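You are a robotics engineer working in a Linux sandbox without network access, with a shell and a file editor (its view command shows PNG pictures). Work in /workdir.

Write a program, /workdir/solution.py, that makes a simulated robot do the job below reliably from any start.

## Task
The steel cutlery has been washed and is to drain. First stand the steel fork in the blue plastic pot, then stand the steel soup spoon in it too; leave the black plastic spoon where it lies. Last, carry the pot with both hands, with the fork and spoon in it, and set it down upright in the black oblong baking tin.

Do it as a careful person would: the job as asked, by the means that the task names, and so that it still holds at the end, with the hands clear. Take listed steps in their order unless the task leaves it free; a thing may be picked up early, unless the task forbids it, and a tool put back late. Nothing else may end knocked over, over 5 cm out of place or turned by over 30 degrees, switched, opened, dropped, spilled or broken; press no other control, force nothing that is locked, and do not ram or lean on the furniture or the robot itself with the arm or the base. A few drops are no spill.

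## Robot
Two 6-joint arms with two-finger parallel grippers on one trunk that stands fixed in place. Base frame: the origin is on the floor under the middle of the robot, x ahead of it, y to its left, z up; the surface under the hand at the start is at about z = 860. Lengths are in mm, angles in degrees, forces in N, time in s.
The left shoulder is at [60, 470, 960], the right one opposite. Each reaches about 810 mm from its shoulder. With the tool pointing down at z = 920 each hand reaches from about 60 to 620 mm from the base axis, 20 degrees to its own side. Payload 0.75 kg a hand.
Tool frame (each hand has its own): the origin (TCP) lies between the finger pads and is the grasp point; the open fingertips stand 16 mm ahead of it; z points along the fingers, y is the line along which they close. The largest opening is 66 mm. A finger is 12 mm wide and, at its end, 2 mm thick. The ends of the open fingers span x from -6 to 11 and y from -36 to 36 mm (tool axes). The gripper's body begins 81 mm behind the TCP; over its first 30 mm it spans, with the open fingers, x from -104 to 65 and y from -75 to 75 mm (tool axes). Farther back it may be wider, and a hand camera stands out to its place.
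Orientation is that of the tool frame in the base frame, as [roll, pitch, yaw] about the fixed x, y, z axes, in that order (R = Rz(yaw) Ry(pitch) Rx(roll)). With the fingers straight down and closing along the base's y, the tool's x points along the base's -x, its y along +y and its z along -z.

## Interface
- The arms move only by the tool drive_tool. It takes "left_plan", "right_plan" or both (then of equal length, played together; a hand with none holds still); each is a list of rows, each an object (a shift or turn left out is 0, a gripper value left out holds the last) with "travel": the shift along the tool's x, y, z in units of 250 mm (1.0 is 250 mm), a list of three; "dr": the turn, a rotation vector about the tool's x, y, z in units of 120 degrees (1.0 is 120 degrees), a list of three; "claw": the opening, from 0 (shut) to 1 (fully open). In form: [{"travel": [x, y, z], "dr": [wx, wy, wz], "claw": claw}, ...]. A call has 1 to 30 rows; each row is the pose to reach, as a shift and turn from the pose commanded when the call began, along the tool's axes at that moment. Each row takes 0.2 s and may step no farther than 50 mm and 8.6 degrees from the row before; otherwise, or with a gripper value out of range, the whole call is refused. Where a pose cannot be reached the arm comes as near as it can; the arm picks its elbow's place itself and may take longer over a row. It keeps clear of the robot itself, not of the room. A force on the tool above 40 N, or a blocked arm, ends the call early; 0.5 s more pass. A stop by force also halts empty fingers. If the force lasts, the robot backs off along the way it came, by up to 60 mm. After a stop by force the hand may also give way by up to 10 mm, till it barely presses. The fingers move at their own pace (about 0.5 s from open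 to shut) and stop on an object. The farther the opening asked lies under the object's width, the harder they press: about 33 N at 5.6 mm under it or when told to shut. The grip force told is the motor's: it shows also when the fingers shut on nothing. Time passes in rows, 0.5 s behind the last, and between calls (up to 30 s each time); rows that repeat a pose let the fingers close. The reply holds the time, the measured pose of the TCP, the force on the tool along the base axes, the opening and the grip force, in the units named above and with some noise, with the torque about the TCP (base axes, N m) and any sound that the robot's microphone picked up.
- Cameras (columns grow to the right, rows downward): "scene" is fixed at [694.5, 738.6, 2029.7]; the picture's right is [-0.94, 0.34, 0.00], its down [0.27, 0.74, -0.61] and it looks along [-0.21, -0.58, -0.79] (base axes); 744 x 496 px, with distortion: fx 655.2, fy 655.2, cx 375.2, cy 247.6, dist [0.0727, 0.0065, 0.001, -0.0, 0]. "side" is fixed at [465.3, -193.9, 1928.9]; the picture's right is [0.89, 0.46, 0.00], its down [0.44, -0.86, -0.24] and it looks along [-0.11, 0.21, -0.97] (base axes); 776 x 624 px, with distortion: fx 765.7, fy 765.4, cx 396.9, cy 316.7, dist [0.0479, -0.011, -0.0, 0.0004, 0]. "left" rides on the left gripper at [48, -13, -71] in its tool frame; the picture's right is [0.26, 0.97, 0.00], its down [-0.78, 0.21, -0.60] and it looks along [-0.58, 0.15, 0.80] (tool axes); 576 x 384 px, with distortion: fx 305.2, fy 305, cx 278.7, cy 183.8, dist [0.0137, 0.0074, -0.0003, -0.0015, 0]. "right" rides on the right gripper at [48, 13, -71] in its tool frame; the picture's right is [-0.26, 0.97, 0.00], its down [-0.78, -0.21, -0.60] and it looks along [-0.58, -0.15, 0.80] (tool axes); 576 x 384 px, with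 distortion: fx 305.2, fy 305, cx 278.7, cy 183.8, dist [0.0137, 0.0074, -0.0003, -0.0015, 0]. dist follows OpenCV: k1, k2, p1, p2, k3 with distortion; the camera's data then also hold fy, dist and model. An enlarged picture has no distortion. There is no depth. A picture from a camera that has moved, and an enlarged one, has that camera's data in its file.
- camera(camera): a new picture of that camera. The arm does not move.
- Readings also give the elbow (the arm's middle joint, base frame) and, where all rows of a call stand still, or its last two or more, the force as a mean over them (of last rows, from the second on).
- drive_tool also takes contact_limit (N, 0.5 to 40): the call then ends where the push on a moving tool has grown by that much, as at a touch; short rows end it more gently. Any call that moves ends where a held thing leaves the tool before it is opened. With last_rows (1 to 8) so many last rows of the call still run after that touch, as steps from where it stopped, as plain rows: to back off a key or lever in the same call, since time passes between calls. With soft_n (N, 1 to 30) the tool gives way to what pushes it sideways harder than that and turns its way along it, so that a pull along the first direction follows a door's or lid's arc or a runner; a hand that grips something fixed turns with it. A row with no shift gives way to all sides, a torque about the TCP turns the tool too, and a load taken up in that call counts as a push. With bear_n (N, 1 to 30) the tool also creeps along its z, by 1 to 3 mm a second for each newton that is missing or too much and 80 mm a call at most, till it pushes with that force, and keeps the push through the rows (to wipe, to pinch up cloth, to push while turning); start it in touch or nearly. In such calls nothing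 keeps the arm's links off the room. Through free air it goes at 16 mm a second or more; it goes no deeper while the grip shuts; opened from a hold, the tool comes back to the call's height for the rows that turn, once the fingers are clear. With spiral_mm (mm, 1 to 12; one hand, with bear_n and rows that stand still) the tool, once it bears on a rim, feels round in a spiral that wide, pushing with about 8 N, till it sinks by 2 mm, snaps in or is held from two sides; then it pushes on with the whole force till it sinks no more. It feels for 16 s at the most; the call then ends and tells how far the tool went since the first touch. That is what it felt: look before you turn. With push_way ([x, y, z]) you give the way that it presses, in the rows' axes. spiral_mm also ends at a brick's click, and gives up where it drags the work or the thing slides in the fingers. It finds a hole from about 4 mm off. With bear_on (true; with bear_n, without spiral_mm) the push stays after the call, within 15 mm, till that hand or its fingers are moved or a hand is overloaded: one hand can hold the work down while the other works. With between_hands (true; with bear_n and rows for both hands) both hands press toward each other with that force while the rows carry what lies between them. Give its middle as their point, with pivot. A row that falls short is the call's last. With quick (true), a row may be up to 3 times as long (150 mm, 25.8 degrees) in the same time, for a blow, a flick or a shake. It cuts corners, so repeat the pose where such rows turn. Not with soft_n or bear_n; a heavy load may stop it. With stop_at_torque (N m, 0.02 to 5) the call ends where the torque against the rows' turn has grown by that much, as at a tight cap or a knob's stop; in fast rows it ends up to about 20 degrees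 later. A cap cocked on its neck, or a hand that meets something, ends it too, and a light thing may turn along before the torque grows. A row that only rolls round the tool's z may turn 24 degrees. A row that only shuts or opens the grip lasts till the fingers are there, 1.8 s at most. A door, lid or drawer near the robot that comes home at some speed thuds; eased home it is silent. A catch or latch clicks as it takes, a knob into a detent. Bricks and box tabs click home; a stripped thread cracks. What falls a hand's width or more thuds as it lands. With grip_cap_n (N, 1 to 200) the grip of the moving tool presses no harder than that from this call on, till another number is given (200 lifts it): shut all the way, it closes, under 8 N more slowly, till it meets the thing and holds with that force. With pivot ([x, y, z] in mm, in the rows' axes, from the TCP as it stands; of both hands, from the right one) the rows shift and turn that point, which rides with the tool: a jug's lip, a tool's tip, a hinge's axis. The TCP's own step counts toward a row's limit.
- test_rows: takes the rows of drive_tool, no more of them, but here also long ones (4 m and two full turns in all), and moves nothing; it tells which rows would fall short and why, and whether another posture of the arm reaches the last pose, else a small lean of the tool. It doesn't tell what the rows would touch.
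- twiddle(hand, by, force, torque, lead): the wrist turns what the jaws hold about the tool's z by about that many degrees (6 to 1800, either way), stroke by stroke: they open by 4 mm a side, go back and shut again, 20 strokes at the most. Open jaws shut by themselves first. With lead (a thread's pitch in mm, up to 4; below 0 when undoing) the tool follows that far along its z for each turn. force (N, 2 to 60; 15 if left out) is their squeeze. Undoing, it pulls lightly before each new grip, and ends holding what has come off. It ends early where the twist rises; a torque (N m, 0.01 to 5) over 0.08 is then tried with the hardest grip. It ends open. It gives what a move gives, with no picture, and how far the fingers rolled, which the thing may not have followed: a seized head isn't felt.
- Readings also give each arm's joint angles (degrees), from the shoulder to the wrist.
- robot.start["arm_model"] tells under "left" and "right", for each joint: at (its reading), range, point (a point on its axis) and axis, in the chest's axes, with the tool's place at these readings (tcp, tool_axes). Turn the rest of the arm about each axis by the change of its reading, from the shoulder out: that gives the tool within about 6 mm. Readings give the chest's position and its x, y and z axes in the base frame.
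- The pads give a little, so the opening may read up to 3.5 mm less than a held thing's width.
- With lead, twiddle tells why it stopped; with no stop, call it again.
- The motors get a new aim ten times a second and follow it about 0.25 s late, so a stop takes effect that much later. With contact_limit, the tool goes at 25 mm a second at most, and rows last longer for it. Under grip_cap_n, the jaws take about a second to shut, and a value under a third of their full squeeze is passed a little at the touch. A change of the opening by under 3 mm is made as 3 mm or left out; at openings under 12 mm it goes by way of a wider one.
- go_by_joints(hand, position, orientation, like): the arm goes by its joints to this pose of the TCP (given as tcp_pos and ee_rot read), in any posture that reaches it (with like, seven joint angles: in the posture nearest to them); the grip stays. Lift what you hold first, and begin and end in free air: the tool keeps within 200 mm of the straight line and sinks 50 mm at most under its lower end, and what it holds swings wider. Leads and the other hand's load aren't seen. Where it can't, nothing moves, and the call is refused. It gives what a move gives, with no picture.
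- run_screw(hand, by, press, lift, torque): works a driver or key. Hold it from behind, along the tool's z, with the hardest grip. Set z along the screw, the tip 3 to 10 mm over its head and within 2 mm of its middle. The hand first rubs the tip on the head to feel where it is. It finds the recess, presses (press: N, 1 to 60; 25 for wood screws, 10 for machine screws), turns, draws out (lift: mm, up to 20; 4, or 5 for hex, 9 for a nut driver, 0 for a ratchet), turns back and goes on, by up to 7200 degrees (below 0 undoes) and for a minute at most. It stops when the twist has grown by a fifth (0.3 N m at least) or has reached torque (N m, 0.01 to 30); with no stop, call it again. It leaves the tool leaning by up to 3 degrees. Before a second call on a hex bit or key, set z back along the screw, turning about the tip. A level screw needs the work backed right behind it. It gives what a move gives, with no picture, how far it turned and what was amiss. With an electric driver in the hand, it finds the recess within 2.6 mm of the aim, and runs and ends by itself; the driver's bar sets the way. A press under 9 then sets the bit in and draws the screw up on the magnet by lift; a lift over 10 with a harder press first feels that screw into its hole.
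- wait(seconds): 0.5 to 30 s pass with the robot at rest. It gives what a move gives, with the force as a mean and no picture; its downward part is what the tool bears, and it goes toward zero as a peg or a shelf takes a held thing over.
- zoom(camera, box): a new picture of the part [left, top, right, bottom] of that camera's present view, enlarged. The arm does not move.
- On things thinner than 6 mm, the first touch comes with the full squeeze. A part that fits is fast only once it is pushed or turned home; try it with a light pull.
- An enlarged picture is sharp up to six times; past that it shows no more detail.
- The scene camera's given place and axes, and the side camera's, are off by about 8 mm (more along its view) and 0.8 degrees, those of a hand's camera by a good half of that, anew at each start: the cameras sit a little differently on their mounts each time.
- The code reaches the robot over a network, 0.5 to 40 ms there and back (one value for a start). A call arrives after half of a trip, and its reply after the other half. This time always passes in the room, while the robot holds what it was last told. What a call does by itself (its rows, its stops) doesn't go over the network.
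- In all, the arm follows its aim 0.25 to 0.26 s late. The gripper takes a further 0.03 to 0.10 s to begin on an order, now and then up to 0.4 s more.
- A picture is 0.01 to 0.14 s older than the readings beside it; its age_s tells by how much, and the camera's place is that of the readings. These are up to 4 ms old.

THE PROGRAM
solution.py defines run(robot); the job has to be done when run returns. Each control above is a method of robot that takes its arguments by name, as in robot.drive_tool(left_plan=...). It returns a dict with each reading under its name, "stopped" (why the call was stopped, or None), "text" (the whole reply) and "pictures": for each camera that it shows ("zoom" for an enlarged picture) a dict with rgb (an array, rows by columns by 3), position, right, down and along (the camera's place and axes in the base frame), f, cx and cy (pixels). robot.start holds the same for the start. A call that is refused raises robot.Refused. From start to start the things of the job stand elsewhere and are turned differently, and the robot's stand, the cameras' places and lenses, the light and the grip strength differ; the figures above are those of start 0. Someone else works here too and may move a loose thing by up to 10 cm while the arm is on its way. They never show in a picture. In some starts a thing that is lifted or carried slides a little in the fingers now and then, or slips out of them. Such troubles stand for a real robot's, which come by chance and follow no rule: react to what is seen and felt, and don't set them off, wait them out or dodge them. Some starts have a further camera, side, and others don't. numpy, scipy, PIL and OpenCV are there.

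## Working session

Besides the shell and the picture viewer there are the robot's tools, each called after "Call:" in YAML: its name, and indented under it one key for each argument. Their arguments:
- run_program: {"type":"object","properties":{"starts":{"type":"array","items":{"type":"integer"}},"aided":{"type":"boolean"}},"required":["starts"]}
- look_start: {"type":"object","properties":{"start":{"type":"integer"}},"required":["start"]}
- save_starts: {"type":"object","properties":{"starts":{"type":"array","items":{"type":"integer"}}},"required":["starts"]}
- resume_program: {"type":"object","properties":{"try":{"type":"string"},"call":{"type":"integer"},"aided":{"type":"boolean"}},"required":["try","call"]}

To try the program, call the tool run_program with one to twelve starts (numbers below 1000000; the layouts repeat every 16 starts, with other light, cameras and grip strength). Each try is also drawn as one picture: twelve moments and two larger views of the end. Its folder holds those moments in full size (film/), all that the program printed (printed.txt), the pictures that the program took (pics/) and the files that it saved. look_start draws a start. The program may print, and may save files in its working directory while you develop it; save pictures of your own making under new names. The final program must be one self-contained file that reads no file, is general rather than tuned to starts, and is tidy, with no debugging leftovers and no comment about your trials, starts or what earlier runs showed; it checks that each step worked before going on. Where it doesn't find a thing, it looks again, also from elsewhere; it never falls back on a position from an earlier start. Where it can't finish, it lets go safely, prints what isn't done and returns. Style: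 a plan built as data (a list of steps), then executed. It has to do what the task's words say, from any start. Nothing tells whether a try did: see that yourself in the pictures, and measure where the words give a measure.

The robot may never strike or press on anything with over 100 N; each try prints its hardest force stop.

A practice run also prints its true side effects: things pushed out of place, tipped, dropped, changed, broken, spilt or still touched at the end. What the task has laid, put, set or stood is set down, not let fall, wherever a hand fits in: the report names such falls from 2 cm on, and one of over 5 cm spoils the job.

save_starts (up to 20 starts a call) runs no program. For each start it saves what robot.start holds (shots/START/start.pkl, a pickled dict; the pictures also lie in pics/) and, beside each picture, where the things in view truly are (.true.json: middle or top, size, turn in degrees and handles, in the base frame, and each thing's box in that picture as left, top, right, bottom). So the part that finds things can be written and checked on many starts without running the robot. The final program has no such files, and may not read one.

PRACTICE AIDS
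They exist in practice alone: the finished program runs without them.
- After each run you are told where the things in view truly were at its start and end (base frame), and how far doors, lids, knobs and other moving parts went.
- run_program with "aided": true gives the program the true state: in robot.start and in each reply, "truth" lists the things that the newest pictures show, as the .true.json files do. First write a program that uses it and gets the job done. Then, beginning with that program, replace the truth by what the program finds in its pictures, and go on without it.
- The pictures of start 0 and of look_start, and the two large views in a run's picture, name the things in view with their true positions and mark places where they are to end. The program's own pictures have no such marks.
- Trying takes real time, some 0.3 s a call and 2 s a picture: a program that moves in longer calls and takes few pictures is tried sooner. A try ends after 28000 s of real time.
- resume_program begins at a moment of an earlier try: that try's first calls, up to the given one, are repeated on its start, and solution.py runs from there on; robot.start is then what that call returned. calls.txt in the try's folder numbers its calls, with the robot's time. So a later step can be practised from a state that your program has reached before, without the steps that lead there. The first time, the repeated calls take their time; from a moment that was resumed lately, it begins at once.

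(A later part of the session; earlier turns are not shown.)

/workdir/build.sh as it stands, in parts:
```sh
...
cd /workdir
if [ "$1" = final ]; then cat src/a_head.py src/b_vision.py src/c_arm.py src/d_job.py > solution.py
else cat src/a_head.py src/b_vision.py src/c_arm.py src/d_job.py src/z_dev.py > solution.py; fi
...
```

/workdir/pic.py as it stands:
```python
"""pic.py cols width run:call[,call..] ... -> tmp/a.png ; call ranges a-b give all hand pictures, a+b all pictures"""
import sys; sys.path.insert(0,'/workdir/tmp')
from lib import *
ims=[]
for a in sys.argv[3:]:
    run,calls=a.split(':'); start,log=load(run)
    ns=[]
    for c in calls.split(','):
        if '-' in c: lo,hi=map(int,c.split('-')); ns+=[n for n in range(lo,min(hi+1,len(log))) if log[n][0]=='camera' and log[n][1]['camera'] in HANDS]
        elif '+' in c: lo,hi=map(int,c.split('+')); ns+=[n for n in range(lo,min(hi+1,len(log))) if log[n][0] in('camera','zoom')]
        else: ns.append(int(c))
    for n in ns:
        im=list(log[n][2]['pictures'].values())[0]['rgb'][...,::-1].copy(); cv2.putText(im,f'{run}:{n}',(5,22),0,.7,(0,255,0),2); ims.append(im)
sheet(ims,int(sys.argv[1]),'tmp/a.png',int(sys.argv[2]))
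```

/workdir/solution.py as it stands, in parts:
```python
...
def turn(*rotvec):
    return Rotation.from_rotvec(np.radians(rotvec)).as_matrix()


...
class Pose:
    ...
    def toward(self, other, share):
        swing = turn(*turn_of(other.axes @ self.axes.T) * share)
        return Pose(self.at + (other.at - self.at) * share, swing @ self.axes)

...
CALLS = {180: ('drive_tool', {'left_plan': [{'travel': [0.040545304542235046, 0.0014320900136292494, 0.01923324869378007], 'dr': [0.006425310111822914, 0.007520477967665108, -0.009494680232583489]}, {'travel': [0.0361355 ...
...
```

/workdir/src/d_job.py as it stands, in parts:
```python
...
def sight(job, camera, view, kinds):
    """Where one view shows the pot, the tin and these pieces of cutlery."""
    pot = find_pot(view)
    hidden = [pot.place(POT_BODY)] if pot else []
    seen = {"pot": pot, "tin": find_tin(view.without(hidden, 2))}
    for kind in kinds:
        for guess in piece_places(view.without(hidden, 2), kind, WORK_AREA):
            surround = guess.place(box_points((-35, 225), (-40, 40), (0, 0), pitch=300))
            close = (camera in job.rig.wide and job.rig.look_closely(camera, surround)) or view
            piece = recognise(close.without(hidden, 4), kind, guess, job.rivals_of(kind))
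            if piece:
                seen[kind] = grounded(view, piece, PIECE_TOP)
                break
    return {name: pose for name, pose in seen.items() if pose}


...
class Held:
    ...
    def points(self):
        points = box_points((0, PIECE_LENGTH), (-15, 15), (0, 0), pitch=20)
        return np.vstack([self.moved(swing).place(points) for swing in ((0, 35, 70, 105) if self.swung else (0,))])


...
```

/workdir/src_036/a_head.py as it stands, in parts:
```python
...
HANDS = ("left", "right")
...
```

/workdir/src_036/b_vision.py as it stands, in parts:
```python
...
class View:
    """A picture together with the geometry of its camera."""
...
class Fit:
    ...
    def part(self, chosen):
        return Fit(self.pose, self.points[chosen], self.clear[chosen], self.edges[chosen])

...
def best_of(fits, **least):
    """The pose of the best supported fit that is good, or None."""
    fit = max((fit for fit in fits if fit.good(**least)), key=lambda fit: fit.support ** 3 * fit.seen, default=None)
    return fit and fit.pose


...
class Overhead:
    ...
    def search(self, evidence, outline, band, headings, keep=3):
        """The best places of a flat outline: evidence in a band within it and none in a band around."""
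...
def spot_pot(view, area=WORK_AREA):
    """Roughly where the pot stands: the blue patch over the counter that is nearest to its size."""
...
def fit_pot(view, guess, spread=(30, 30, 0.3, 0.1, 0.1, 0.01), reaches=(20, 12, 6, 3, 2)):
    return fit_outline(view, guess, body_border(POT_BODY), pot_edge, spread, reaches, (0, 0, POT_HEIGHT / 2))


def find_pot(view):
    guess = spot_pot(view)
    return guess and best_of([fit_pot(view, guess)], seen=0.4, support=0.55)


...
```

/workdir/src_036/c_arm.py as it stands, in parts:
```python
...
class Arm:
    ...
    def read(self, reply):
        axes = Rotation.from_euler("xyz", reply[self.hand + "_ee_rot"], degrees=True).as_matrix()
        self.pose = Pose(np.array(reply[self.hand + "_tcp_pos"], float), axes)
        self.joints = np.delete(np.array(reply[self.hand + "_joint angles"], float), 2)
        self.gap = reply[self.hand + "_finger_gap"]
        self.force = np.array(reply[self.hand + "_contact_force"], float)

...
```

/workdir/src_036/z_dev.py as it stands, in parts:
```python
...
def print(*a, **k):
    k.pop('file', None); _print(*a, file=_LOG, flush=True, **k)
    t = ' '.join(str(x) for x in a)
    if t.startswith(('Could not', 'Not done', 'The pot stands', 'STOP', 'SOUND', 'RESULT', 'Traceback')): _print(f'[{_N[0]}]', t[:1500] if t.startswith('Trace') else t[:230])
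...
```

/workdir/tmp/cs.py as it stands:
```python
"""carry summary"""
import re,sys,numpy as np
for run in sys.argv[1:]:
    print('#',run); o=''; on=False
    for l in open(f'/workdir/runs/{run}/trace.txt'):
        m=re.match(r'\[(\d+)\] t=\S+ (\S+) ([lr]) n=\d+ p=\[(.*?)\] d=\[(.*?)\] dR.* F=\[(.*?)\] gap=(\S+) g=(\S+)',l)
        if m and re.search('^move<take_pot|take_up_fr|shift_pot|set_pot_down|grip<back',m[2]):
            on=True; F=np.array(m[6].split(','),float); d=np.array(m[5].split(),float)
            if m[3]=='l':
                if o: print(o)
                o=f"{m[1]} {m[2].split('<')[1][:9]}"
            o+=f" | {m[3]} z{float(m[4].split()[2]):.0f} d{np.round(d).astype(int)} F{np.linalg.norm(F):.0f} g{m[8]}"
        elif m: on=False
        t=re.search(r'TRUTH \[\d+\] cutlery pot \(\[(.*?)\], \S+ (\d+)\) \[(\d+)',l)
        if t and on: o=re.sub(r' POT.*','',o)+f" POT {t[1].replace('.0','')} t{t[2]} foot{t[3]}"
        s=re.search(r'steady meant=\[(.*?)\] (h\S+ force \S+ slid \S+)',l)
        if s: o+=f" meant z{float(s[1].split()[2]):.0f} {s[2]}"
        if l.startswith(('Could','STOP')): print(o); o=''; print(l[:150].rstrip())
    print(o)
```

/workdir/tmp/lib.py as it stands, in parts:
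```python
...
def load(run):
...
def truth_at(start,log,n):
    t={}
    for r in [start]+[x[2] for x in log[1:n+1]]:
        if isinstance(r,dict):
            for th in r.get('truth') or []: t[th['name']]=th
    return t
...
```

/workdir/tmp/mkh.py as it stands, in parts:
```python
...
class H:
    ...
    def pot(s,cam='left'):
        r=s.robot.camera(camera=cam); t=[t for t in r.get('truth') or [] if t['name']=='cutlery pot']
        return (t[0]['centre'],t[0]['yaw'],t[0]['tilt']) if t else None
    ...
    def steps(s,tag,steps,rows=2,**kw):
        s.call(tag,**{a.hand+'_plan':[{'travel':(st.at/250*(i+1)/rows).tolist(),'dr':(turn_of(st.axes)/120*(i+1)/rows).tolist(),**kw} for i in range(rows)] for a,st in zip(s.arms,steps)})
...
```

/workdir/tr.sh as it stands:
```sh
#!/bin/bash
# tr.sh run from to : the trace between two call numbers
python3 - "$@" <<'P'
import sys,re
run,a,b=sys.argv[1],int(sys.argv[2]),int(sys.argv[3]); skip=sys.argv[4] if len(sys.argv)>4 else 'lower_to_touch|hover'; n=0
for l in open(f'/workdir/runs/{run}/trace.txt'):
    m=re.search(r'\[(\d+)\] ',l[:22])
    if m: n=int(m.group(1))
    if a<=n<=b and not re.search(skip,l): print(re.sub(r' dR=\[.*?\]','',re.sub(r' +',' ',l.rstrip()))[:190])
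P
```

```bash
cd /workdir && python3 - <<'P'
import re,glob,numpy as np
for f in sorted(glob.glob('runs/029_*/trace.txt')):
    final=False; o=[];e=[]
    for l in open(f):
        if l.startswith('=='): final='see the pot' in l
        m=re.search(r'\[(\d+)\] best_of find_pot (\S+)/(\S+)',l)
        if m: (e if final else o).append(m[3])
    print(f[5:-10],' '.join(o),'|',' '.join(e))
P
```

```text
029_start33 0.99 1.00 1.00 1.00 1.00 | 0.87
029_start35 1.00 1.00 1.00 1.00 0.98 0.98 0.94 0.94 | 0.71
029_start37 1.00 1.00 1.00 1.00 1.00 | 0.99
029_start38 0.99 1.00 1.00 1.00 1.00 1.00 | 1.00
029_start41 1.00 1.00 1.00 0.96 0.96 0.96 0.94 0.94 | 0.70
029_start42 1.00 0.98 0.99 1.00 1.00 | 0.25 0.35 0.48 0.51 0.67
029_start45 0.87 0.85 0.82 0.90 0.88 | 0.96
029_start46 0.89 0.91 0.93 0.85 0.90 | 0.96
029_start47 1.00 0.99 0.99 1.00 1.00 0.99 | 1.00 0.85
029_start48 1.00 1.00 1.00 1.00 0.98 0.98 0.98 0.98 0.93 | 1.00 0.86
029_start50 1.00 1.00 1.00 0.96 0.96 0.92 0.92 | 0.79
029_start52 1.00 1.00 1.00 1.00 1.00 | 0.69
```

```bash
cd /workdir && cat > tmp/fp.py <<'P'
exec(open('/workdir/tmp/lib.py').read())
import re
for d in sorted(glob.glob('runs/029_*'))+['runs/023_start7','runs/023_start23','runs/027_start12','runs/027_start23','runs/027_start40']:
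    run=d[5:]; start,log=load(run); ns=[int(m[1]) for l in open(d+'/trace.txt') if (m:=re.search(r'\[(\d+)\] best_of find_pot',l))]
    o=run
    for n in sorted(set(ns))[-5:]:
        for k in (n-1,n):
            name,kw,r=log[k]
            if name!='camera' or (k<n and kw['camera'] in HANDS): continue
            v=View(r['pictures'][kw['camera']]); g=spot_pot(v)
            if not g: continue
            f=fit_pot(v,g); u=f.part(f.points[:,2]>45); t=truth_at(start,log,k).get('cutlery pot',{})
            if f.support>.4: o+=f" {kw['camera'][:2]}{'*' if t.get('tilt',0)>20 else ''}:{f.support:.2f}/{u.support:.2f}"
    print(o)
P
python3 tmp/fp.py
```

```text
029_start33 sc:1.00/1.00 si:0.97/0.95 sc:1.00/1.00 si:0.97/0.95 sc:1.00/1.00 si:0.91/0.87 sc:1.00/1.00 si:0.91/0.87 sc:0.87/0.80 si:0.93/0.90
029_start35 si:0.98/0.97 sc:1.00/1.00 si:0.98/0.97 sc:1.00/1.00 si:0.94/0.96 sc:0.98/0.97 si:0.94/0.96 sc:0.99/0.98 si:0.71/0.69 sc:0.98/0.97
029_start37 sc:1.00/1.00 si:0.97/0.96 sc:1.00/1.00 si:0.97/0.95 sc:1.00/1.00 si:0.96/0.94 sc:1.00/1.00 si:0.96/0.94 sc:0.99/0.99 si:0.94/0.91
029_start38 sc:1.00/1.00 si:0.97/0.97 sc:1.00/1.00 si:0.97/0.97 sc:1.00/1.00 si:0.94/0.94 sc:1.00/1.00 si:0.94/0.94 sc:1.00/1.00 si:0.76/0.76
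029_start41 si:0.96/0.94 sc:1.00/1.00 si:0.96/0.94 sc:1.00/1.00 si:0.94/0.91 sc:0.99/0.99 si:0.94/0.91 sc:0.99/0.99 si:0.70/0.52 sc:0.99/0.99
029_start42 sc:1.00/1.00 si:0.95/0.92 le*:0.48/0.62 le*:0.51/0.26 le*:0.52/0.45
029_start45 sc:0.85/0.76 si:0.99/0.98 sc:0.82/0.72 si:0.99/0.98 sc:0.90/0.84 si:0.96/0.93 sc:0.88/0.81 si:0.96/0.93 sc:0.96/0.94 si:0.78/0.67
029_start46 sc:0.91/0.86 si:0.97/0.96 sc:0.93/0.88 si:0.97/0.96 sc:0.85/0.76 si:0.94/0.93 sc:0.90/0.84 si:0.94/0.93 sc:0.96/0.94 si:0.90/0.87
029_start47 sc:1.00/1.00 si:1.00/1.00 sc:1.00/1.00 si:1.00/1.00 si:1.00/1.00 sc:0.99/0.98 sc:0.99/0.99 si:1.00/1.00 sc:0.85/0.75 si:0.91/0.89
029_start48 si:0.98/0.97 sc:1.00/1.00 si:0.98/0.97 sc:1.00/1.00 sc:1.00/1.00 si:0.93/0.90 si:0.93/0.90 sc:1.00/1.00 si:0.86/0.79 sc:1.00/1.00
029_start50 si:0.96/0.96 sc:1.00/1.00 si:0.96/0.96 sc:1.00/1.00 si:0.92/0.92 sc:1.00/1.00 si:0.92/0.92 sc:1.00/1.00 si:0.79/0.79 sc:0.98/0.97
029_start52 sc:1.00/1.00 si:0.96/0.94 sc:1.00/1.00 si:0.96/0.94 sc:1.00/1.00 si:0.94/0.92 sc:1.00/1.00 si:0.94/0.92 sc:0.69/0.49 si:0.93/0.91
023_start7 sc*:0.42/0.60 le*:0.47/0.43
023_start23
027_start12 sc:1.00/1.00 si:1.00/1.00 sc:1.00/1.00 si:1.00/1.00 sc:0.98/0.97 si:0.99/0.99 sc:0.98/0.97 si:0.99/0.99 sc:0.98/0.97 si:0.74/0.72
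027_start23 sc:0.58/0.36 si:0.99/1.00 sc:0.53/0.36 si:0.91/0.87 sc:0.54/0.38 si:0.91/0.87 sc:0.85/0.96 si:0.93/0.90
027_start40 sc:0.97/0.96 si:0.98/0.98 sc:0.97/0.95 si:0.97/0.97 sc:0.97/0.95 si:0.95/0.94 sc:0.97/0.95 si:0.95/0.94 sc:1.00/1.00 si:0.94/0.92
```

```bash
cd /workdir && python3 - <<'P'
import re,glob,numpy as np
for f in sorted(glob.glob('runs/0[12][0-9]_*/trace.txt')):
    if int(f[5:8])<15: continue
    o=[];prev='';tilt=0
    for l in open(f):
        t=re.search(r'TRUTH \[\d+\] cutlery pot \(\[.*?\], \S+ (\d+)\)',l)
        if t: tilt=int(t[1])
        m=re.search(r'\[(\d+)\] best_of find_pot (\S+)/(\S+)',l)
        if m and 'viewpoints' in prev: o.append(('*' if tilt>20 else '')+m[2]+'/'+m[3])
        if 'TRUTH' not in l: prev=l
    if o: print(f[5:-10],' '.join(dict.fromkeys(o))[:200])
P
```

```text
023_start23 *1.00/0.38 *1.00/0.29 *0.23/0.47 *1.00/0.36 *1.00/0.24 *0.23/0.62 *1.00/0.26 *1.00/0.21 *0.23/0.53 *1.00/0.34 *1.00/0.25 *1.00/0.19 *0.24/0.53 *1.00/0.31 *1.00/0.20 *0.22/0.51 *1.00/0.37 *0.23/0.59 *1
023_start40 *0.79/0.42 *1.00/0.29 *1.00/0.23 *0.66/0.54 *0.74/0.42 *1.00/0.28 *1.00/0.22 *0.66/0.55 *0.92/0.34 *0.72/0.42 *1.00/0.26 *0.71/0.47 *0.66/0.58 *0.85/0.38 *0.66/0.57 *0.76/0.41 *1.00/0.27 *0.64/0.55 *0
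023_start7 *1.00/0.37 *1.00/0.23 *1.00/0.27 *1.00/0.36 *1.00/0.25 *1.00/0.24 *0.57/0.26 *1.00/0.41 *1.00/0.20 *0.66/0.30 *1.00/0.39 *1.00/0.17 *1.00/0.26 *0.68/0.25 *0.23/0.00 *0.49/0.30 *1.00/0.38 *0.65/0.28 *1
027_start3 *0.37/0.00 *0.46/0.16 *0.53/0.19 *1.00/0.23 *0.48/0.42 *0.38/0.00 *0.53/0.22 *0.48/0.43 *0.47/0.17 *0.53/0.21 *0.53/0.20 *1.00/0.24 *0.47/0.43 *0.49/0.23 *0.54/0.23 *0.46/0.15 *0.47/0.16 *0.48/0.45 *0
029_start42 *0.59/0.48 *1.00/0.51 *0.86/0.67
```

```bash
cd /workdir && python3 - <<'P'
p='src/b_vision.py'; s=open(p).read()
a='''def find_pot(view):
    guess = spot_pot(view)
    return guess and best_of([fit_pot(view, guess)], seen=0.4, support=0.55)
'''
b='''def find_pot(view, support):
    """The pot, if it stands upright."""
    guess = spot_pot(view)
    return guess and best_of([fit_pot(view, guess)], seen=0.4, support=support)
'''
assert a in s; open(p,'w').write(s.replace(a,b))
p='src/d_job.py'; s=open(p).read()
a='''    pot = find_pot(view)
'''
b='''    pot = find_pot(view, 0.75 if camera in HANDS else 0.55)
'''
assert a in s; open(p,'w').write(s.replace(a,b))
P
cat > tmp/sum.py <<'P'
"""one line for each run: setbacks and carry figures"""
import sys,re,glob,subprocess
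for d in sorted(x for a in sys.argv[1:] for x in glob.glob(f'/workdir/runs/{a}*')):
    r=d.split('/')[-1]; L=subprocess.run(['python3','/workdir/tmp/cs.py',r],capture_output=True,text=True).stdout
    F=[int(x) for x in re.findall(r' F(\d+)',L)]; t=[int(x) for x in re.findall(r' t(\d+) foot',L)]; s=[float(x) for x in re.findall(r'slid (\S+)',L)]
    T=open(d+'/trace.txt').read()
    print(r,'Fmax',max(F,default=0),'tilt',max(t,default=0),'mean %.1f'%(sum(t)/max(len(t),1)),'slid',max(s,default=0),'|',' | '.join(x[10:75] for x in re.findall(r'Could not .*',T)),'|',T.strip().split('\n')[-1][:22])
P
./build.sh
```

```text
1890 solution.py
```

Call:
run_program:
  starts: [42,47,48,50,12,7]
  aided: true

```text
start 42: the program ran to its end; ended at 815 s after 625 calls; force stops 0; side effects: none; picture: runs/037_start42/film.png
truly, at the start (base frame, mm): fork middle [303.0, 180.0, 863.0], turned -90.0 degrees; cutlery pot middle [386.0, 129.0, 918.0], turned -17.0 degrees; soup spoon middle [427.0, -106.0, 863.0], turned 92.0 degrees; pie tin middle [605.0, 119.0, 877.0], turned -90.0 degrees; salad spoon middle [333.0, 350.0, 863.0], turned -90.0 degrees; drinking bottle cap middle [600.0, 510.0, 1077.0], turned -90.0 degrees
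truly, at the end (base frame, mm): fork middle [387.0, 156.0, 942.0], turned -165.0 degrees; cutlery pot middle [370.0, 141.0, 918.0], turned -15.0 degrees; soup spoon middle [391.0, 142.0, 943.0], turned -152.0 degrees; pie tin middle [605.0, 119.0, 877.0], turned -90.0 degrees; salad spoon middle [333.0, 350.0, 863.0], turned -90.0 degrees
[191] Could not lift the pot: it has slid between the fingers.
[201] Could not see the pot stand in the tin: it stands elsewhere.
[265] Could not lift the pot: it has slid between the fingers.
[275] Could not see the pot stand in the tin: it stands elsewhere.
[348] Could not lift the pot: it has slid between the fingers.
[358] Could not see the pot stand in the tin: it stands elsewhere.
[406] Could not lift the pot: it has slid between the fingers.
[416] Could not see the pot stand in the tin: it stands elsewhere.
[480] Could not lift the pot: it has slid between the fingers.
[490] Could not see the pot stand in the tin: it stands elsewhere.
[557] Could not lift the pot: it has slid between the fingers.
[567] Could not see the pot stand in the tin: it stands elsewhere.
[617] Could not lift the pot: it has slid between the fingers.
[625] Not done: see the pot stand in the tin.

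start 47: the program ran to its end; ended at 304 s after 249 calls; force stops 0; side effects: none; picture: runs/037_start47/film.png
truly, at the start (base frame, mm): fork middle [289.0, 191.0, 863.0], turned -169.0 degrees; cutlery pot middle [386.0, -48.0, 918.0], turned -153.0 degrees; soup spoon middle [244.0, 46.0, 863.0], turned 77.0 degrees; pie tin middle [611.0, -80.0, 877.0], turned -95.0 degrees; salad spoon middle [347.0, 350.0, 863.0], turned -90.0 degrees
truly, at the end (base frame, mm): fork middle [575.0, -65.0, 948.0], turned 144.0 degrees; cutlery pot middle [558.0, -52.0, 922.0], turned -154.0 degrees; soup spoon middle [579.0, -53.0, 947.0], turned 148.0 degrees; pie tin middle [611.0, -80.0, 877.0], turned -95.0 degrees; salad spoon middle [347.0, 350.0, 863.0], turned -90.0 degrees
truly, parts that move: cutlery drawer slides from 0 (shut) to 351 (open) mm: 0 at the start, 0 to 0 on the way, 0 at the end; utensil drawer slides from 0 (shut) to 351 (open) mm: 0 at the start, 0 to 0 on the way, 0 at the end
[249] The pot stands in the tin with the fork and the spoon in it.

start 48: the program ran to its end; ended at 366 s after 302 calls; force stops 0; side effects: none; picture: runs/037_start48/film.png
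truly, at the start (base frame, mm): fork middle [294.0, 180.0, 863.0], turned -90.0 degrees; cutlery pot middle [372.0, 57.0, 918.0], turned -92.0 degrees; soup spoon middle [368.0, -143.0, 863.0], turned -97.0 degrees; pie tin middle [631.0, 47.0, 877.0], turned 99.0 degrees; salad spoon middle [324.0, 350.0, 863.0], turned -90.0 degrees
truly, at the end (base frame, mm): fork middle [602.0, 23.0, 947.0], turned 170.0 degrees; cutlery pot middle [583.0, 18.0, 922.0], turned -90.0 degrees; soup spoon middle [590.0, 37.0, 946.0], turned -130.0 degrees; pie tin middle [631.0, 47.0, 877.0], turned 99.0 degrees; salad spoon middle [324.0, 350.0, 863.0], turned -90.0 degrees
truly, parts that move: cutlery drawer slides from 0 (shut) to 351 (open) mm: 0 at the start, 0 to 0 on the way, 0 at the end
[41] STOP time: 52.6 | left_tcp_pos: [294.0, 238.4, 931.8] | left_ee_rot: [-180.0, 10.1, 90.1] | left_contact_force: [3.8, -2.3, 2.6] | left_wrist_torque: [0.29, 0.27, -0.08] | left_finger_gap: 0.0 | left_gripper_force: 21.9 | left_joi
[41] Could not pick up the fork: stopped in row 6 (left hand): the held thing left the tool; the commanded pose is now the measured one.
[42] Could not stand the fork in the pot: the fork is not in the hand.
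[302] The pot stands in the tin with the fork and the spoon in it.

start 50: the program ran to its end; ended at 299 s after 255 calls; force stops 0; side effects: none; picture: runs/037_start50/film.png
truly, at the start (base frame, mm): fork middle [279.0, 187.0, 863.0], turned -89.0 degrees; cutlery pot middle [376.0, 50.0, 918.0], turned -90.0 degrees; soup spoon middle [276.0, -53.0, 862.0], turned 15.0 degrees; pie tin middle [610.0, 13.0, 877.0], turned 0.0 degrees; salad spoon middle [346.0, 350.0, 863.0], turned -90.0 degrees
truly, at the end (base frame, mm): fork middle [574.0, 28.0, 946.0], turned -174.0 degrees; cutlery pot middle [555.0, 14.0, 922.0], turned -94.0 degrees; soup spoon middle [574.0, 14.0, 946.0], turned -166.0 degrees; pie tin middle [610.0, 13.0, 877.0], turned 0.0 degrees; salad spoon middle [346.0, 350.0, 863.0], turned -90.0 degrees
truly, parts that move: cutlery drawer slides from 0 (shut) to 351 (open) mm: 0 at the start, 0 to 0 on the way, 0 at the end; utensil drawer slides from 0 (shut) to 351 (open) mm: 0 at the start, 0 to 0 on the way, 0 at the end
[186] Could not lift the pot: it has slid between the fingers.
[255] The pot stands in the tin with the fork and the spoon in it.

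start 12: the program ran to its end; ended at 309 s after 268 calls; force stops 0; side effects: none; picture: runs/037_start12/film.png
truly, at the start (base frame, mm): fork middle [294.0, 230.0, 863.0], turned -90.0 degrees; cutlery pot middle [381.0, 177.0, 918.0], turned -123.0 degrees; soup spoon middle [271.0, -64.0, 863.0], turned -112.0 degrees; pie tin middle [632.0, 204.0, 877.0], turned -82.0 degrees; salad spoon middle [324.0, 400.0, 863.0], turned -90.0 degrees
truly, at the end (base frame, mm): fork middle [612.0, 98.0, 947.0], turned 135.0 degrees; cutlery pot middle [593.0, 110.0, 922.0], turned -154.0 degrees; soup spoon middle [603.0, 93.0, 947.0], turned 139.0 degrees; pie tin middle [632.0, 204.0, 877.0], turned -82.0 degrees; salad spoon middle [324.0, 400.0, 863.0], turned -90.0 degrees
[18] Could not pick up the fork: the fork is no longer under the hand.
[268] The pot stands in the tin with the fork and the spoon in it.

start 7: the program ran to its end; ended at 413 s after 346 calls; force stops 0; side effects: none; picture: runs/037_start7/film.png
truly, at the start (base frame, mm): fork middle [281.0, 168.0, 863.0], turned -171.0 degrees; cutlery pot middle [353.0, 50.0, 918.0], turned -90.0 degrees; soup spoon middle [319.0, -172.0, 863.0], turned -15.0 degrees; pie tin middle [596.0, 170.0, 877.0], turned -67.0 degrees; salad spoon middle [323.0, 350.0, 863.0], turned -90.0 degrees
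truly, at the end (base frame, mm): fork middle [574.0, 102.0, 945.0], turned 131.0 degrees; cutlery pot middle [558.0, 114.0, 922.0], turned -87.0 degrees; soup spoon middle [566.0, 93.0, 948.0], turned 145.0 degrees; pie tin middle [596.0, 170.0, 877.0], turned -67.0 degrees; salad spoon middle [323.0, 350.0, 863.0], turned -90.0 degrees
truly, parts that move: utensil drawer slides from 0 (shut) to 351 (open) mm: 0 at the start, 0 to 0 on the way, 0 at the end; cutlery drawer slides from 0 (shut) to 351 (open) mm: 0 at the start, 0 to 0 on the way, 0 at the end; towel drawer slides from 0 (shut) to 351 (open) mm: 0 at the start, 0 to 0 on the way, 0 at the end
[14] Could not pick up the fork: the fork is no longer under the hand.
[21] Could not pick up the fork: no hand can get at the handle.
[346] The pot stands in the tin with the fork and the spoon in it.
```

```bash
cd /workdir && python3 tmp/sum.py 037 | cut -c1-200; python3 tmp/cs.py 037_start42 | cut -c1-150 | grep -v '^$' | sed -n 1,50p
```

```text
037_start12 Fmax 35 tilt 7 mean 2.7 slid 0.0 | pick up the fork: the fork is no longer under the hand. | The pot stands in the 
# 037_start42
147 take_pot | l z952 d[1 0 0] F12 g0.1 | r z933 d[1 0 1] F17 g0.1
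151 take_up_f | l z954 d[ 1 -1 -1] F14 g0.7 | r z933 d[ 1  0 -1] F12 g1.6
152 take_up_f | l z955 d[ 1 -1  0] F13 g0.2 | r z934 d[ 1  0 -3] F12 g2.0
153 shift_pot | l z964 d[-1 -1  2] F11 g0.3 | r z936 d[-1  0 -8] F14 g1.5 POT 383, 130, 923 t8 foot858 meant z867 h0 force -1.8 slid 0.0
156 shift_pot | l z970 d[-2 -1  1] F12 g0.3 | r z945 d[ -1  -1 -11] F14 g1.6 POT 384, 131, 931 t7 foot867 meant z876 h0 force -3.1 slid 0.0
159 shift_pot | l z980 d[-1 -1 -1] F12 g0.2 | r z961 d[  1  -1 -10] F13 g1.7 POT 387, 129, 943 t3 foot882 meant z888 h0 force -3.3 slid 0.0
162 shift_pot | l z996 d[1 0 0] F12 g0.3 | r z980 d[  3  -1 -10] F15 g1.4 POT 387, 132, 951 t5 foot888 meant z891 h0 force 2.9 slid 12.0
166 shift_pot | l z980 d[ 1  0 -2] F11 g0.6 | r z979 d[1 0 0] F9 g1.7 POT 384, 127, 940 t6 foot878 meant z880 h0 force 2.2 slid 12.0
169 shift_pot | l z974 d[ 0  0 -3] F9 g0.5 | r z978 d[0 1 4] F15 g1.6 POT 383, 126, 939 t11 foot871 meant z876 h0 force 3.2 slid 12.0
172 shift_pot | l z968 d[ 0  0 -4] F9 g0.5 | r z975 d[-1  1  7] F17 g1.5 POT 384, 126, 934 t13 foot865 meant z872 h0 force 2.5 slid 12.0
175 shift_pot | l z964 d[ 1  1 -5] F9 g0.6 | r z968 d[0 1 7] F17 g1.4 POT 384, 129, 928 t11 foot861 meant z868 h0 force 0.9 slid 12.0
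178 shift_pot | l z961 d[ 1  2 -4] F10 g0.2 | r z959 d[0 1 4] F11 g2.2 POT 383, 133, 921 t5 foot859 meant z864 h0 force 1.9 slid 12.0
181 shift_pot | l z961 d[1 2 0] F14 g0.6 | r z955 d[1 1 5] F12 g1.4 POT 384, 132, 919 t3 foot859 meant z860 h0 force 2.3 slid 12.0
184 shift_pot | l z957 d[1 2 1] F12 g0.5 | r z947 d[0 2 3] F10 g2.2 POT 385, 132, 918 t0 foot860 meant z856 h0 force 4.0 slid 12.0
187 shift_pot | l z951 d[1 0 1] F13 g0.3 | r z940 d[0 1 2] F9 g1.8 POT 384, 130, 918 t0 foot860 meant z852 h0 force 8.3 slid 12.0
Could not lift the pot: it has slid between the fingers.
Could not see the pot stand in the tin: it stands elsewhere.
224 take_pot | l z950 d[ 1  1 -2] F12 g0.1 | r z932 d[ 2 -1  0] F17 g0.3
228 take_up_f | l z957 d[ 1 -1  2] F12 g0.2 | r z932 d[ 1  0 -3] F13 g1.8
229 take_up_f | l z957 d[ 0 -1  2] F12 g0.6 | r z932 d[ 1  0 -5] F13 g1.8
230 take_up_f | l z958 d[ 0 -1  3] F12 g0.2 | r z933 d[ 1  0 -7] F15 g1.0
231 take_up_f | l z958 d[ 0 -1  3] F11 g0.3 | r z933 d[ 0  0 -9] F14 g1.6
232 take_up_f | l z958 d[ 0 -1  3] F11 g0.1 | r z934 d[  1   0 -11] F15 g2.2
233 shift_pot | l z962 d[-1 -1  0] F13 g0.1 | r z942 d[ 0  0 -9] F14 g1.4 POT 379, 128, 927 t6 foot863 meant z867 h0 force 3.9 slid 0.0
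236 shift_pot | l z966 d[ 0  0 -3] F14 g0.3 | r z954 d[ 0  0 -5] F13 g1.8 POT 381, 129, 933 t3 foot873 meant z876 h0 force 1.7 slid 0.0
239 shift_pot | l z978 d[ 0  0 -1] F13 g0.0 | r z963 d[ 1 -1 -8] F12 g1.6 POT 382, 129, 941 t4 foot879 meant z888 h0 force -2.9 slid 0.0
242 shift_pot | l z996 d[0 1 0] F14 g0.7 | r z977 d[  2  -2 -11] F14 g1.5 POT 385, 132, 936 t6 foot872 meant z879 h0 force 3.0 slid 24.7
246 shift_pot | l z988 d[ 1  1 -1] F13 g0.7 | r z980 d[ 2  0 -3] F17 g1.3 POT 382, 127, 931 t2 foot872 meant z875 h0 force 1.2 slid 24.7
249 shift_pot | l z986 d[1 0 0] F11 g0.4 | r z979 d[ 1 -1  0] F12 g1.4 POT 381, 126, 929 t2 foot870 meant z871 h0 force 1.8 slid 24.7
252 shift_pot | l z980 d[ 1  0 -1] F9 g0.0 | r z973 d[1 0 0] F11 g1.1 POT 381, 129, 923 t1 foot865 meant z867 h0 force 0.0 slid 24.7
255 shift_pot | l z976 d[ 0  1 -2] F10 g0.1 | r z967 d[0 1 0] F13 g1.5 POT 380, 130, 918 t1 foot860 meant z863 h0 force -0.5 slid 24.7
258 shift_pot | l z976 d[0 2 1] F13 g0.2 | r z967 d[0 1 4] F14 g1.4 POT 381, 130, 918 t1 foot860 meant z859 h0 force 3.0 slid 24.7
261 shift_pot | l z969 d[1 1 0] F12 g0.4 | r z960 d[0 1 2] F9 g1.9 POT 383, 129, 918 t0 foot860 meant z855 h0 force 7.1 slid 24.7
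Could not lift the pot: it has slid between the fingers.
Could not see the pot stand in the tin: it stands elsewhere.
296 take_pot | l z950 d[1 1 0] F11 g0.1 | r z932 d[ 1 -1  0] F17 g0.0
300 take_up_f | l z953 d[ 0 -1  0] F14 g0.2 | r z932 d[ 1  0 -2] F10 g1.5
301 take_up_f | l z953 d[ 0 -2  0] F12 g0.5 | r z933 d[ 1  0 -4] F13 g1.4
302 take_up_f | l z954 d[ 1 -2  0] F12 g0.0 | r z933 d[ 1 -1 -7] F12 g1.3
303 take_up_f | l z954 d[ 0 -2  1] F11 g0.3 | r z934 d[ 0 -1 -8] F14 g1.2
304 shift_pot | l z959 d[-1 -2 -1] F14 g0.7 | r z941 d[ 0 -1 -8] F14 g1.2 POT 381, 127, 927 t3 foot867 meant z867 h0 force 2.6 slid 0.0
307 shift_pot | l z967 d[-1 -1 -1] F12 g0.3 | r z948 d[ 0 -1 -9] F13 g2.0 POT 381, 128, 934 t2 foot875 meant z876 h0 force 1.2 slid 0.0
310 shift_pot | l z977 d[-1 -1 -1] F13 g0.0 | r z960 d[ 0 -1 -9] F13 g1.3 POT 382, 128, 945 t2 foot885 meant z888 h0 force 0.1 slid 0.0
313 shift_pot | l z992 d[-1 -1  0] F12 g0.3 | r z978 d[ 1 -1 -8] F13 g1.9 POT 383, 129, 961 t2 foot901 meant z903 h0 force 1.2 slid 0.0
316 shift_pot | l z1001 d[ 0  1 -2] F14 g0.2 | r z989 d[ 2 -2 -9] F13 g1.4 POT 385, 129, 952 t1 foot893 meant z897 h0 force -4.5 slid 17.6
320 shift_pot | l z994 d[1 0 0] F12 g0.9 | r z988 d[ 2 -1 -5] F10 g1.6 POT 382, 129, 946 t2 foot886 meant z889 h0 force 1.3 slid 17.6
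323 shift_pot | l z984 d[ 1  0 -2] F11 g0.0 | r z985 d[1 0 2] F10 g1.6 POT 381, 126, 939 t7 foot876 meant z880 h0 force 3.0 slid 17.6
326 shift_pot | l z977 d[ 2  0 -4] F10 g0.6 | r z978 d[1 1 2] F13 g1.6 POT 382, 126, 932 t7 foot869 meant z876 h0 force 0.2 slid 17.6
329 shift_pot | l z975 d[ 1  1 -4] F12 g0.2 | r z973 d[1 1 3] F12 g1.4 POT 380, 129, 928 t4 foot867 meant z872 h0 force 0.0 slid 17.6Traceback (most recent call last):
  File "/workdir/tmp/sum.py", line 5, in <module>
    F=[int(x) for x in re.findall(r' F(\d+)',L)]; t=[int(x) for x in re.findall(r' t(\d+) foot',L)]; s=[float(x) for x in re.findall(r'slid (\S+)',L)]
                                                                                                        ~~~~~^^^
ValueError: could not convert string to float: 'between'
```

```bash
cd /workdir && sed -i 's/slid (\\S+)/slid ([-\\d.]+)/' tmp/sum.py && python3 tmp/sum.py 037 | cut -c1-150; ./tr.sh 037_start42 292 319 | grep -v TRUTH | cut -c1-170 | tail -42; python3 pic.py 2 576 037_start42:314,315,317,318 | tail -1
```

```text
037_start12 Fmax 35 tilt 7 mean 2.7 slid 0.0 | pick up the fork: the fork is no longer under the hand. | The pot stands in the 
037_start42 Fmax 25 tilt 13 mean 3.7 slid 24.7 | lift the pot: it has slid between the fingers. | see the pot stand in the tin: it stands elsewhere. |
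037_start47 Fmax 30 tilt 5 mean 1.9 slid 0.0 |  | The pot stands in the 
037_start48 Fmax 30 tilt 9 mean 2.8 slid 0.0 | pick up the fork: stopped in row 6 (left hand): the held thing le | stand the fork in the pot: the fork
037_start50 Fmax 28 tilt 9 mean 3.9 slid 6.9 | lift the pot: it has slid between the fingers. | The pot stands in the 
037_start7 Fmax 28 tilt 12 mean 4.7 slid 0.0 | pick up the fork: the fork is no longer under the hand. | pick up the fork: no hand can get at the hand
[297] t=397.9 move<press_in_place<take_pot l n=4 p=[372.7 169.2 950.3] d=[-0.1 -1.8 -0.3] F=[-10.6, 11.3, 3.7] gap=65.9 g=0.1
[297] t=397.9 move<press_in_place<take_pot r n=4 p=[367.9 80.2 931.7] d=[-0.4 1.1 -0.3] F=[-4.6, -16.1, 1.9] gap=65.9 g=1.2
[298] t=399.3 move<press_in_place<take_pot l n=4 p=[373.1 168.9 950.3] d=[ 0.2 -0.9 -0.3] F=[-9.5, 14.3, 3.5] gap=65.9 g=0.7
[298] t=399.3 move<press_in_place<take_pot r n=4 p=[368.5 79.8 931.8] d=[ 0.3 -0.5 -0.2] F=[-7.3, -21.3, 3.3] gap=65.9 g=1.3
[299] t=400.6 move<press_in_place<take_pot l n=4 p=[373.3 168.6 950.2] d=[ 0.4 -1.1 -0.4] F=[-8.1, 14.0, 2.7] gap=65.9 g=0.5
[299] t=400.6 move<press_in_place<take_pot r n=4 p=[368.8 79.8 931.8] d=[ 0.6 -0.7 -0.2] F=[-5.9, -18.6, 2.7] gap=65.9 g=1.8
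== lift the pot
[300] t=401.7 move<take_up_friction<lift_pot l n=2 p=[373.3 168.3 952.9] d=[ 0.4 -1.4 -0.2] F=[1.1, 9.6, -10.4] gap=65.9 g=0.2
[300] t=401.7 move<take_up_friction<lift_pot r n=2 p=[368.9 80. 932.3] d=[ 0.7 -0.5 -2.2] F=[5.9, -3.2, -7.9] gap=65.9 g=1.5
[301] t=402.6 move<take_up_friction<lift_pot l n=2 p=[373.3 168.1 953.3] d=[ 0.4 -1.6 0.2] F=[1.0, 8.7, -8.7] gap=65.9 g=0.5
[301] t=402.6 move<take_up_friction<lift_pot r n=2 p=[368.9 80. 932.6] d=[ 0.7 -0.5 -4.4] F=[4.4, -7.5, -9.5] gap=65.9 g=1.4
[302] t=403.5 move<take_up_friction<lift_pot l n=2 p=[373.5 167.9 953.5] d=[ 0.6 -1.8 0.4] F=[0.1, 8.1, -8.9] gap=65.9 g=0.0
[302] t=403.5 move<take_up_friction<lift_pot r n=2 p=[368.9 79.8 932.7] d=[ 0.7 -0.7 -6.8] F=[4.9, -5.6, -9.9] gap=65.9 g=1.3
[303] t=404.5 move<take_up_friction<lift_pot l n=2 p=[373.4 167.6 953.7] d=[ 0.5 -2.1 0.6] F=[0.9, 8.6, -7.2] gap=65.9 g=0.3
[303] t=404.5 move<take_up_friction<lift_pot r n=2 p=[368.7 79.2 933.6] d=[ 0.5 -1.3 -8.4] F=[4.6, -5.6, -11.5] gap=65.9 g=1.2
[304] t=405.6 move<shift_pot<move_pot l n=3 p=[372.3 167.9 959.1] d=[-0.6 -1.8 -1. ] F=[-1.4, 8.7, -11.2] gap=65.9 g=0.7
[304] t=405.6 move<shift_pot<move_pot r n=3 p=[368.5 79.4 940.9] d=[ 0.3 -1.1 -8.1] F=[3.0, -7.4, -10.9] gap=65.9 g=1.2
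 [305] best_of pot_in_cradle 0.44/0.61 0.46/0.60 [] -> <[390. 120.2 880.5] h-70 t3.2>
 [306] best_of pot_in_cradle 0.45/0.82 0.45/0.79 [] -> <[383.9 125.9 865.2] h80 t5.4>
 [306] steady meant=[392.6 132.3 867. ] h0 force 2.6 slid 0.0 trims [array([ 0.2, 1. , -1.7]), array([ 0.7, 1.4, -0.8])]
[307] t=407.5 move<shift_pot<move_pot l n=3 p=[371.7 169.2 966.9] d=[-1.3 -1.4 -0.6] F=[-1.7, 7.5, -9.5] gap=65.9 g=0.3
[307] t=407.5 move<shift_pot<move_pot r n=3 p=[368.7 81.1 948.5] d=[-0.2 -0.8 -8.8] F=[3.3, -6.8, -10.6] gap=65.9 g=2.0
 [308] best_of pot_in_cradle 0.43/0.61 0.46/0.55 [] -> <[388.9 122.9 887.5] h-70 t2.4>
 [309] best_of pot_in_cradle 0.44/0.85 0.44/0.86 [] -> <[384. 128.1 873.8] h80 t5.7>
 [309] steady meant=[392.6 132.3 876.1] h0 force 1.2 slid 0.0 trims [array([ 0.3, 0.1, -1.2]), array([ 1. , 0.5, -0. ])]
[310] t=409.4 move<shift_pot<move_pot l n=4 p=[372.2 169.4 977. ] d=[-1.1 -1.4 -1.1] F=[-2.0, 9.1, -8.8] gap=65.9 g=0.0
[310] t=409.4 move<shift_pot<move_pot r n=4 p=[370.2 81.6 960. ] d=[ 0.3 -0.8 -9.1] F=[2.7, -7.0, -10.6] gap=65.9 g=1.3
 [311] best_of pot_in_cradle 0.44/0.61 0.44/0.61 [] -> <[393.7 124.7 898.1] h-70 t6.6>
 [312] best_of pot_in_cradle 0.44/0.83 0.45/0.85 [] -> <[385.2 128.4 884.9] h80 t5.3>
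 [312] steady meant=[392.6 132.3 887.9] h0 force 0.1 slid 0.0 trims [array([-0. , 0.7, -1.1]), array([0.8, 1.1, 1. ])]
[313] t=411.6 move<shift_pot<move_pot l n=5 p=[372.2 170.5 992.2] d=[-1.1 -1. -0.1] F=[-2.2, 7.1, -9.3] gap=65.9 g=0.3
[313] t=411.6 move<shift_pot<move_pot r n=5 p=[371.7 82.7 977.7] d=[ 1. -0.8 -7.8] F=[2.8, -7.7, -10.6] gap=65.9 g=1.9
 [314] best_of pot_in_cradle 0.44/0.58 0.46/0.59 [] -> <[393.9 125. 913.6] h-70 t6.7>
 [315] best_of pot_in_cradle 0.46/0.84 0.46/0.84 [] -> <[386.8 130.3 902.5] h80 t5.8>
 [315] steady meant=[392.6 132.3 903.3] h0 force 1.2 slid 0.0 trims [array([-0.5, 0.1, -1.6]), array([0.8, 0.2, 0.3])]
[316] t=413.7 move<shift_pot<move_pot l n=4 p=[ 372.9 172.5 1000.7] d=[ 0.1 0.9 -1.8] F=[-2.5, 9.8, -9.4] gap=65.9 g=0.2
[316] t=413.7 move<shift_pot<move_pot r n=4 p=[374. 82.2 988.7] d=[ 2.5 -1.5 -8.8] F=[1.8, -8.4, -9.3] gap=65.9 g=1.4
 [317] best_of pot_in_cradle 0.44/0.37 0.38/0.60 [] -> <[392.4 131.4 899.4] h-70 t7.7>
 [318] best_of pot_in_cradle 0.42/0.38 0.38/0.90 [] -> <[388.8 129.3 893.4] h80 t3.8>
[319] t=415.6 move<press_in_place<steady_pot l n=4 p=[ 373.2 172. 1002.4] d=[ 1.1 -0.3 -0.1] F=[0.3, 10.5, -8.2] gap=65.9 g=0.3
[319] t=415.6 move<press_in_place<steady_pot r n=4 p=[374.2 82.2 990.4] d=[ 2. -0.8 -7.1] F=[3.1, -7.8, -9.0] gap=65.9 g=1.6
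 [319] steady meant=[392.6 132.3 897.4] h0 force -4.5 slid 17.6 trims [array([-2.6, 1.1, 18.2]), array([-1.2, -0.3, 21.6])]
```

View /workdir/tmp/a.png

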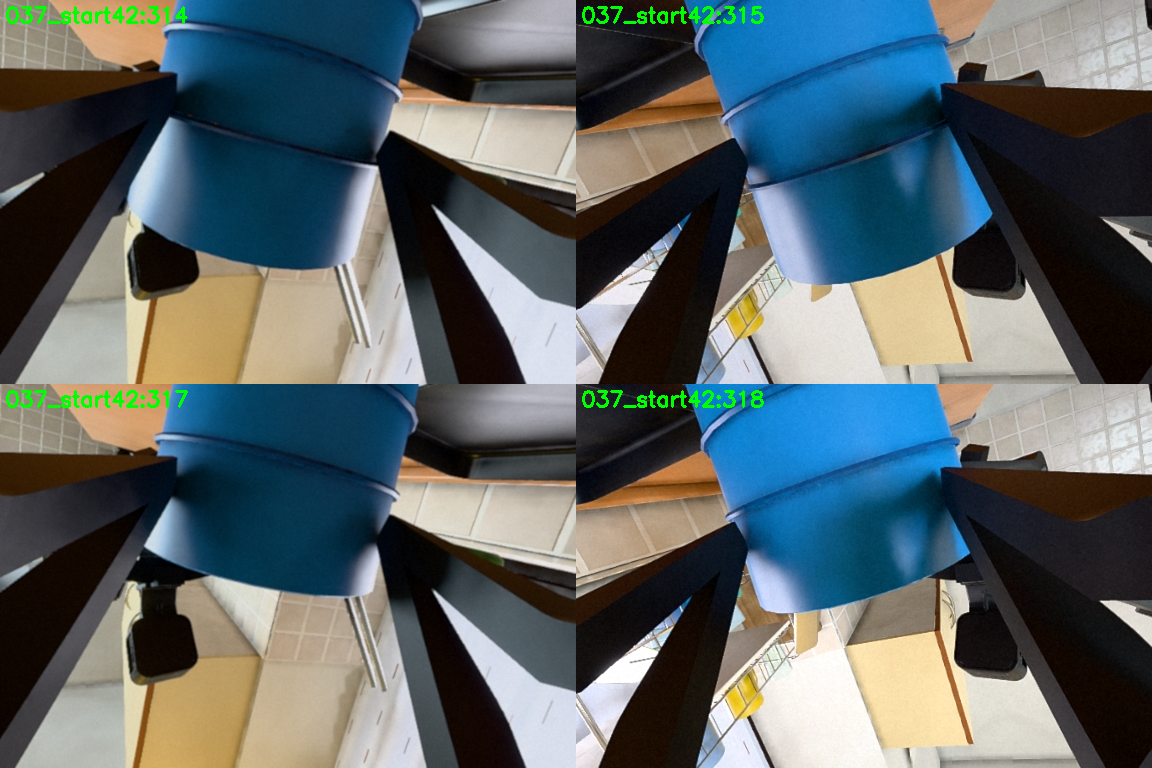

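```bash
cd /workdir && python3 tmp/cs.py 037_start42 | grep -B2 -E 'slid [1-9]' | grep -B1 -A1 'slid 0.0' | cut -c1-140 | tail -12; cat > tmp/b.py <<'P'
print(h.pot())
k=CALLS[316][1]
rows={n:k[n] for n in k}
import copy as cp
last={a.hand:Pose(np.array(k[a.hand+'_plan'][-1]['travel'])*250,turn(*np.array(k[a.hand+'_plan'][-1]['dr'])*120)) for a in h.arms}
for i in range(12):
    h.steps(f's{i}',[Pose(np.zeros(3)).toward(last[a.hand],1/6) for a in h.arms],1)
P
python3 tmp/mkh.py 037_start42 315 tmp/b.py > solution.py
```

```text
454 shift_pot | l z978 d[ 0 -1  0] F14 g0.2 | r z960 d[  1  -1 -10] F13 g1.5 POT 381, 132, 946 t2 foot886 meant z888 h0 force 0.8 slid 0.0
457 shift_pot | l z988 d[-1  0 -3] F15 g0.6 | r z982 d[ 2 -1 -5] F12 g1.4 POT 380, 131, 948 t2 foot888 meant z891 h0 force 0.2 slid 12.7
--
--
522 shift_pot | l z967 d[-1 -1  0] F13 g0.0 | r z950 d[ 0 -1 -9] F14 g1.3 POT 376, 138, 936 t2 foot876 meant z876 h0 force 2.7 slid 0.0
525 shift_pot | l z976 d[-1 -1 -1] F14 g0.2 | r z962 d[ 0 -1 -8] F14 g1.2 POT 377, 139, 946 t2 foot886 meant z888 h0 force 1.3 slid 0.0
528 shift_pot | l z988 d[ 0  0 -3] F15 g0.0 | r z978 d[ 2 -2 -7] F13 g1.6 POT 380, 139, 945 t2 foot885 meant z889 h0 force -0.8 slid 14.1
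--
--
597 shift_pot | l z960 d[-1 -2  0] F15 g0.5 | r z945 d[ 0 -1 -7] F14 g1.9 POT 371, 136, 929 t2 foot869 meant z867 h0 force 4.6 slid 0.0
600 shift_pot | l z964 d[-1 -1 -3] F14 g0.5 | r z953 d[ 1 -2 -6] F14 g1.3 POT 370, 138, 928 t6 foot865 meant z876 h0 force -5.1 slid 0.0
603 shift_pot | l z979 d[ 0  0 -1] F15 g0.3 | r z966 d[ 3 -2 -8] F14 g1.7 POT 376, 140, 928 t2 foot869 meant z867 h0 force 4.4 slid 20.8
```

Call:
resume_program:
  try: "037_start42"
  call: 315
  aided: true

```text
start 42: the program ran to its end; ended at 422 s after 26 calls; force stops 0; side effects: cutlery pot is still touched; picture: runs/038_start42/film.png
truly, at the start (base frame, mm): fork middle [303.0, 180.0, 863.0], turned -90.0 degrees; cutlery pot middle [386.0, 129.0, 918.0], turned -17.0 degrees; soup spoon middle [427.0, -106.0, 863.0], turned 92.0 degrees; pie tin middle [605.0, 119.0, 877.0], turned -90.0 degrees; salad spoon middle [333.0, 350.0, 863.0], turned -90.0 degrees; drinking bottle cap middle [600.0, 510.0, 1077.0], turned -90.0 degrees
truly, at the end (base frame, mm): fork middle [400.0, 145.0, 982.0], turned -162.0 degrees; cutlery pot middle [383.0, 128.0, 958.0], turned -12.0 degrees; soup spoon middle [404.0, 130.0, 983.0], turned -149.0 degrees; pie tin middle [605.0, 119.0, 877.0], turned -90.0 degrees; salad spoon middle [333.0, 350.0, 863.0], turned -90.0 degrees; drinking bottle middle [600.0, 510.0, 977.0], turned -90.0 degrees; drinking bottle cap middle [600.0, 510.0, 1077.0], turned -90.0 degrees
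([383.0, 129.0, 961.0], -11.0, 1)
s0 413.6 [372.7 171.2 994.7] [372.   83.3 980. ] [-1.4  9.1 -8.6] [  3.9  -8.3 -10.3]  ([382.0, 131.0, 960.0], -11.0, 5)
s1 414.5 [372.5 171.9 994.6] [372.4  82.9 983.3] [-2.9  6.8 -9.5] [ 5.5 -4.6 -8.2]  ([384.0, 129.0, 955.0], -12.0, 1)
s2 415.2 [372.4 171.7 995.7] [372.9  82.4 985.3] [ -1.7   8.6 -10.1] [ 1.7 -7.1 -9.5]  ([382.0, 129.0, 954.0], -12.0, 3)
s3 416.0 [372.7 171.7 996.9] [373.1  82.6 988.3] [ -1.1   9.1 -10.4] [ 2.4 -7.2 -9.2]  ([382.0, 129.0, 956.0], -12.0, 2)
s4 416.8 [372.8 172.  998.6] [373.5  82.  991.3] [ -1.4   9.4 -11.4] [ 1.  -7.6 -9. ]  ([381.0, 129.0, 956.0], -12.0, 4)
s5 417.6 [ 373.2  172.3 1000. ] [374.1  82.5 993. ] [ -0.2   9.1 -10.2] [ 0.9 -7.2 -9.9]  ([382.0, 129.0, 957.0], -12.0, 5)
s6 418.4 [ 373.   172.1 1002.3] [373.9  82.4 994.7] [ -0.6   9.9 -10.5] [ 2.2 -5.9 -8.5]  ([381.0, 129.0, 959.0], -12.0, 5)
s7 419.1 [ 373.1  171.6 1003.2] [374.1  81.9 995.6] [ -0.6  10.7 -11.8] [ 1.5 -6.4 -9.7]  ([381.0, 128.0, 960.0], -12.0, 5)
s8 419.9 [ 372.5  171.8 1005.9] [373.8  81.7 997.1] [ -0.9   8.3 -10.4] [ 0.3 -8.  -9.5]  ([385.0, 130.0, 956.0], -12.0, 2)
s9 420.6 [ 372.2  172.3 1007.2] [373.7  81.4 999.3] [ -1.1   8.1 -10. ] [ 0.1 -8.1 -8.8]  ([383.0, 129.0, 955.0], -12.0, 2)
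s10 421.4 [ 372.4  172.  1007.6] [ 373.8   81.2 1002.6] [  1.4   7.5 -10.8] [-0.1 -7.3 -8.9]  ([384.0, 128.0, 956.0], -12.0, 1)
s11 422.1 [ 372.   172.3 1009.3] [ 373.8   81.6 1004.8] [ -2.6   9.8 -10.7] [ 0.  -7.5 -8.4]  ([383.0, 128.0, 958.0], -12.0, 1)
```

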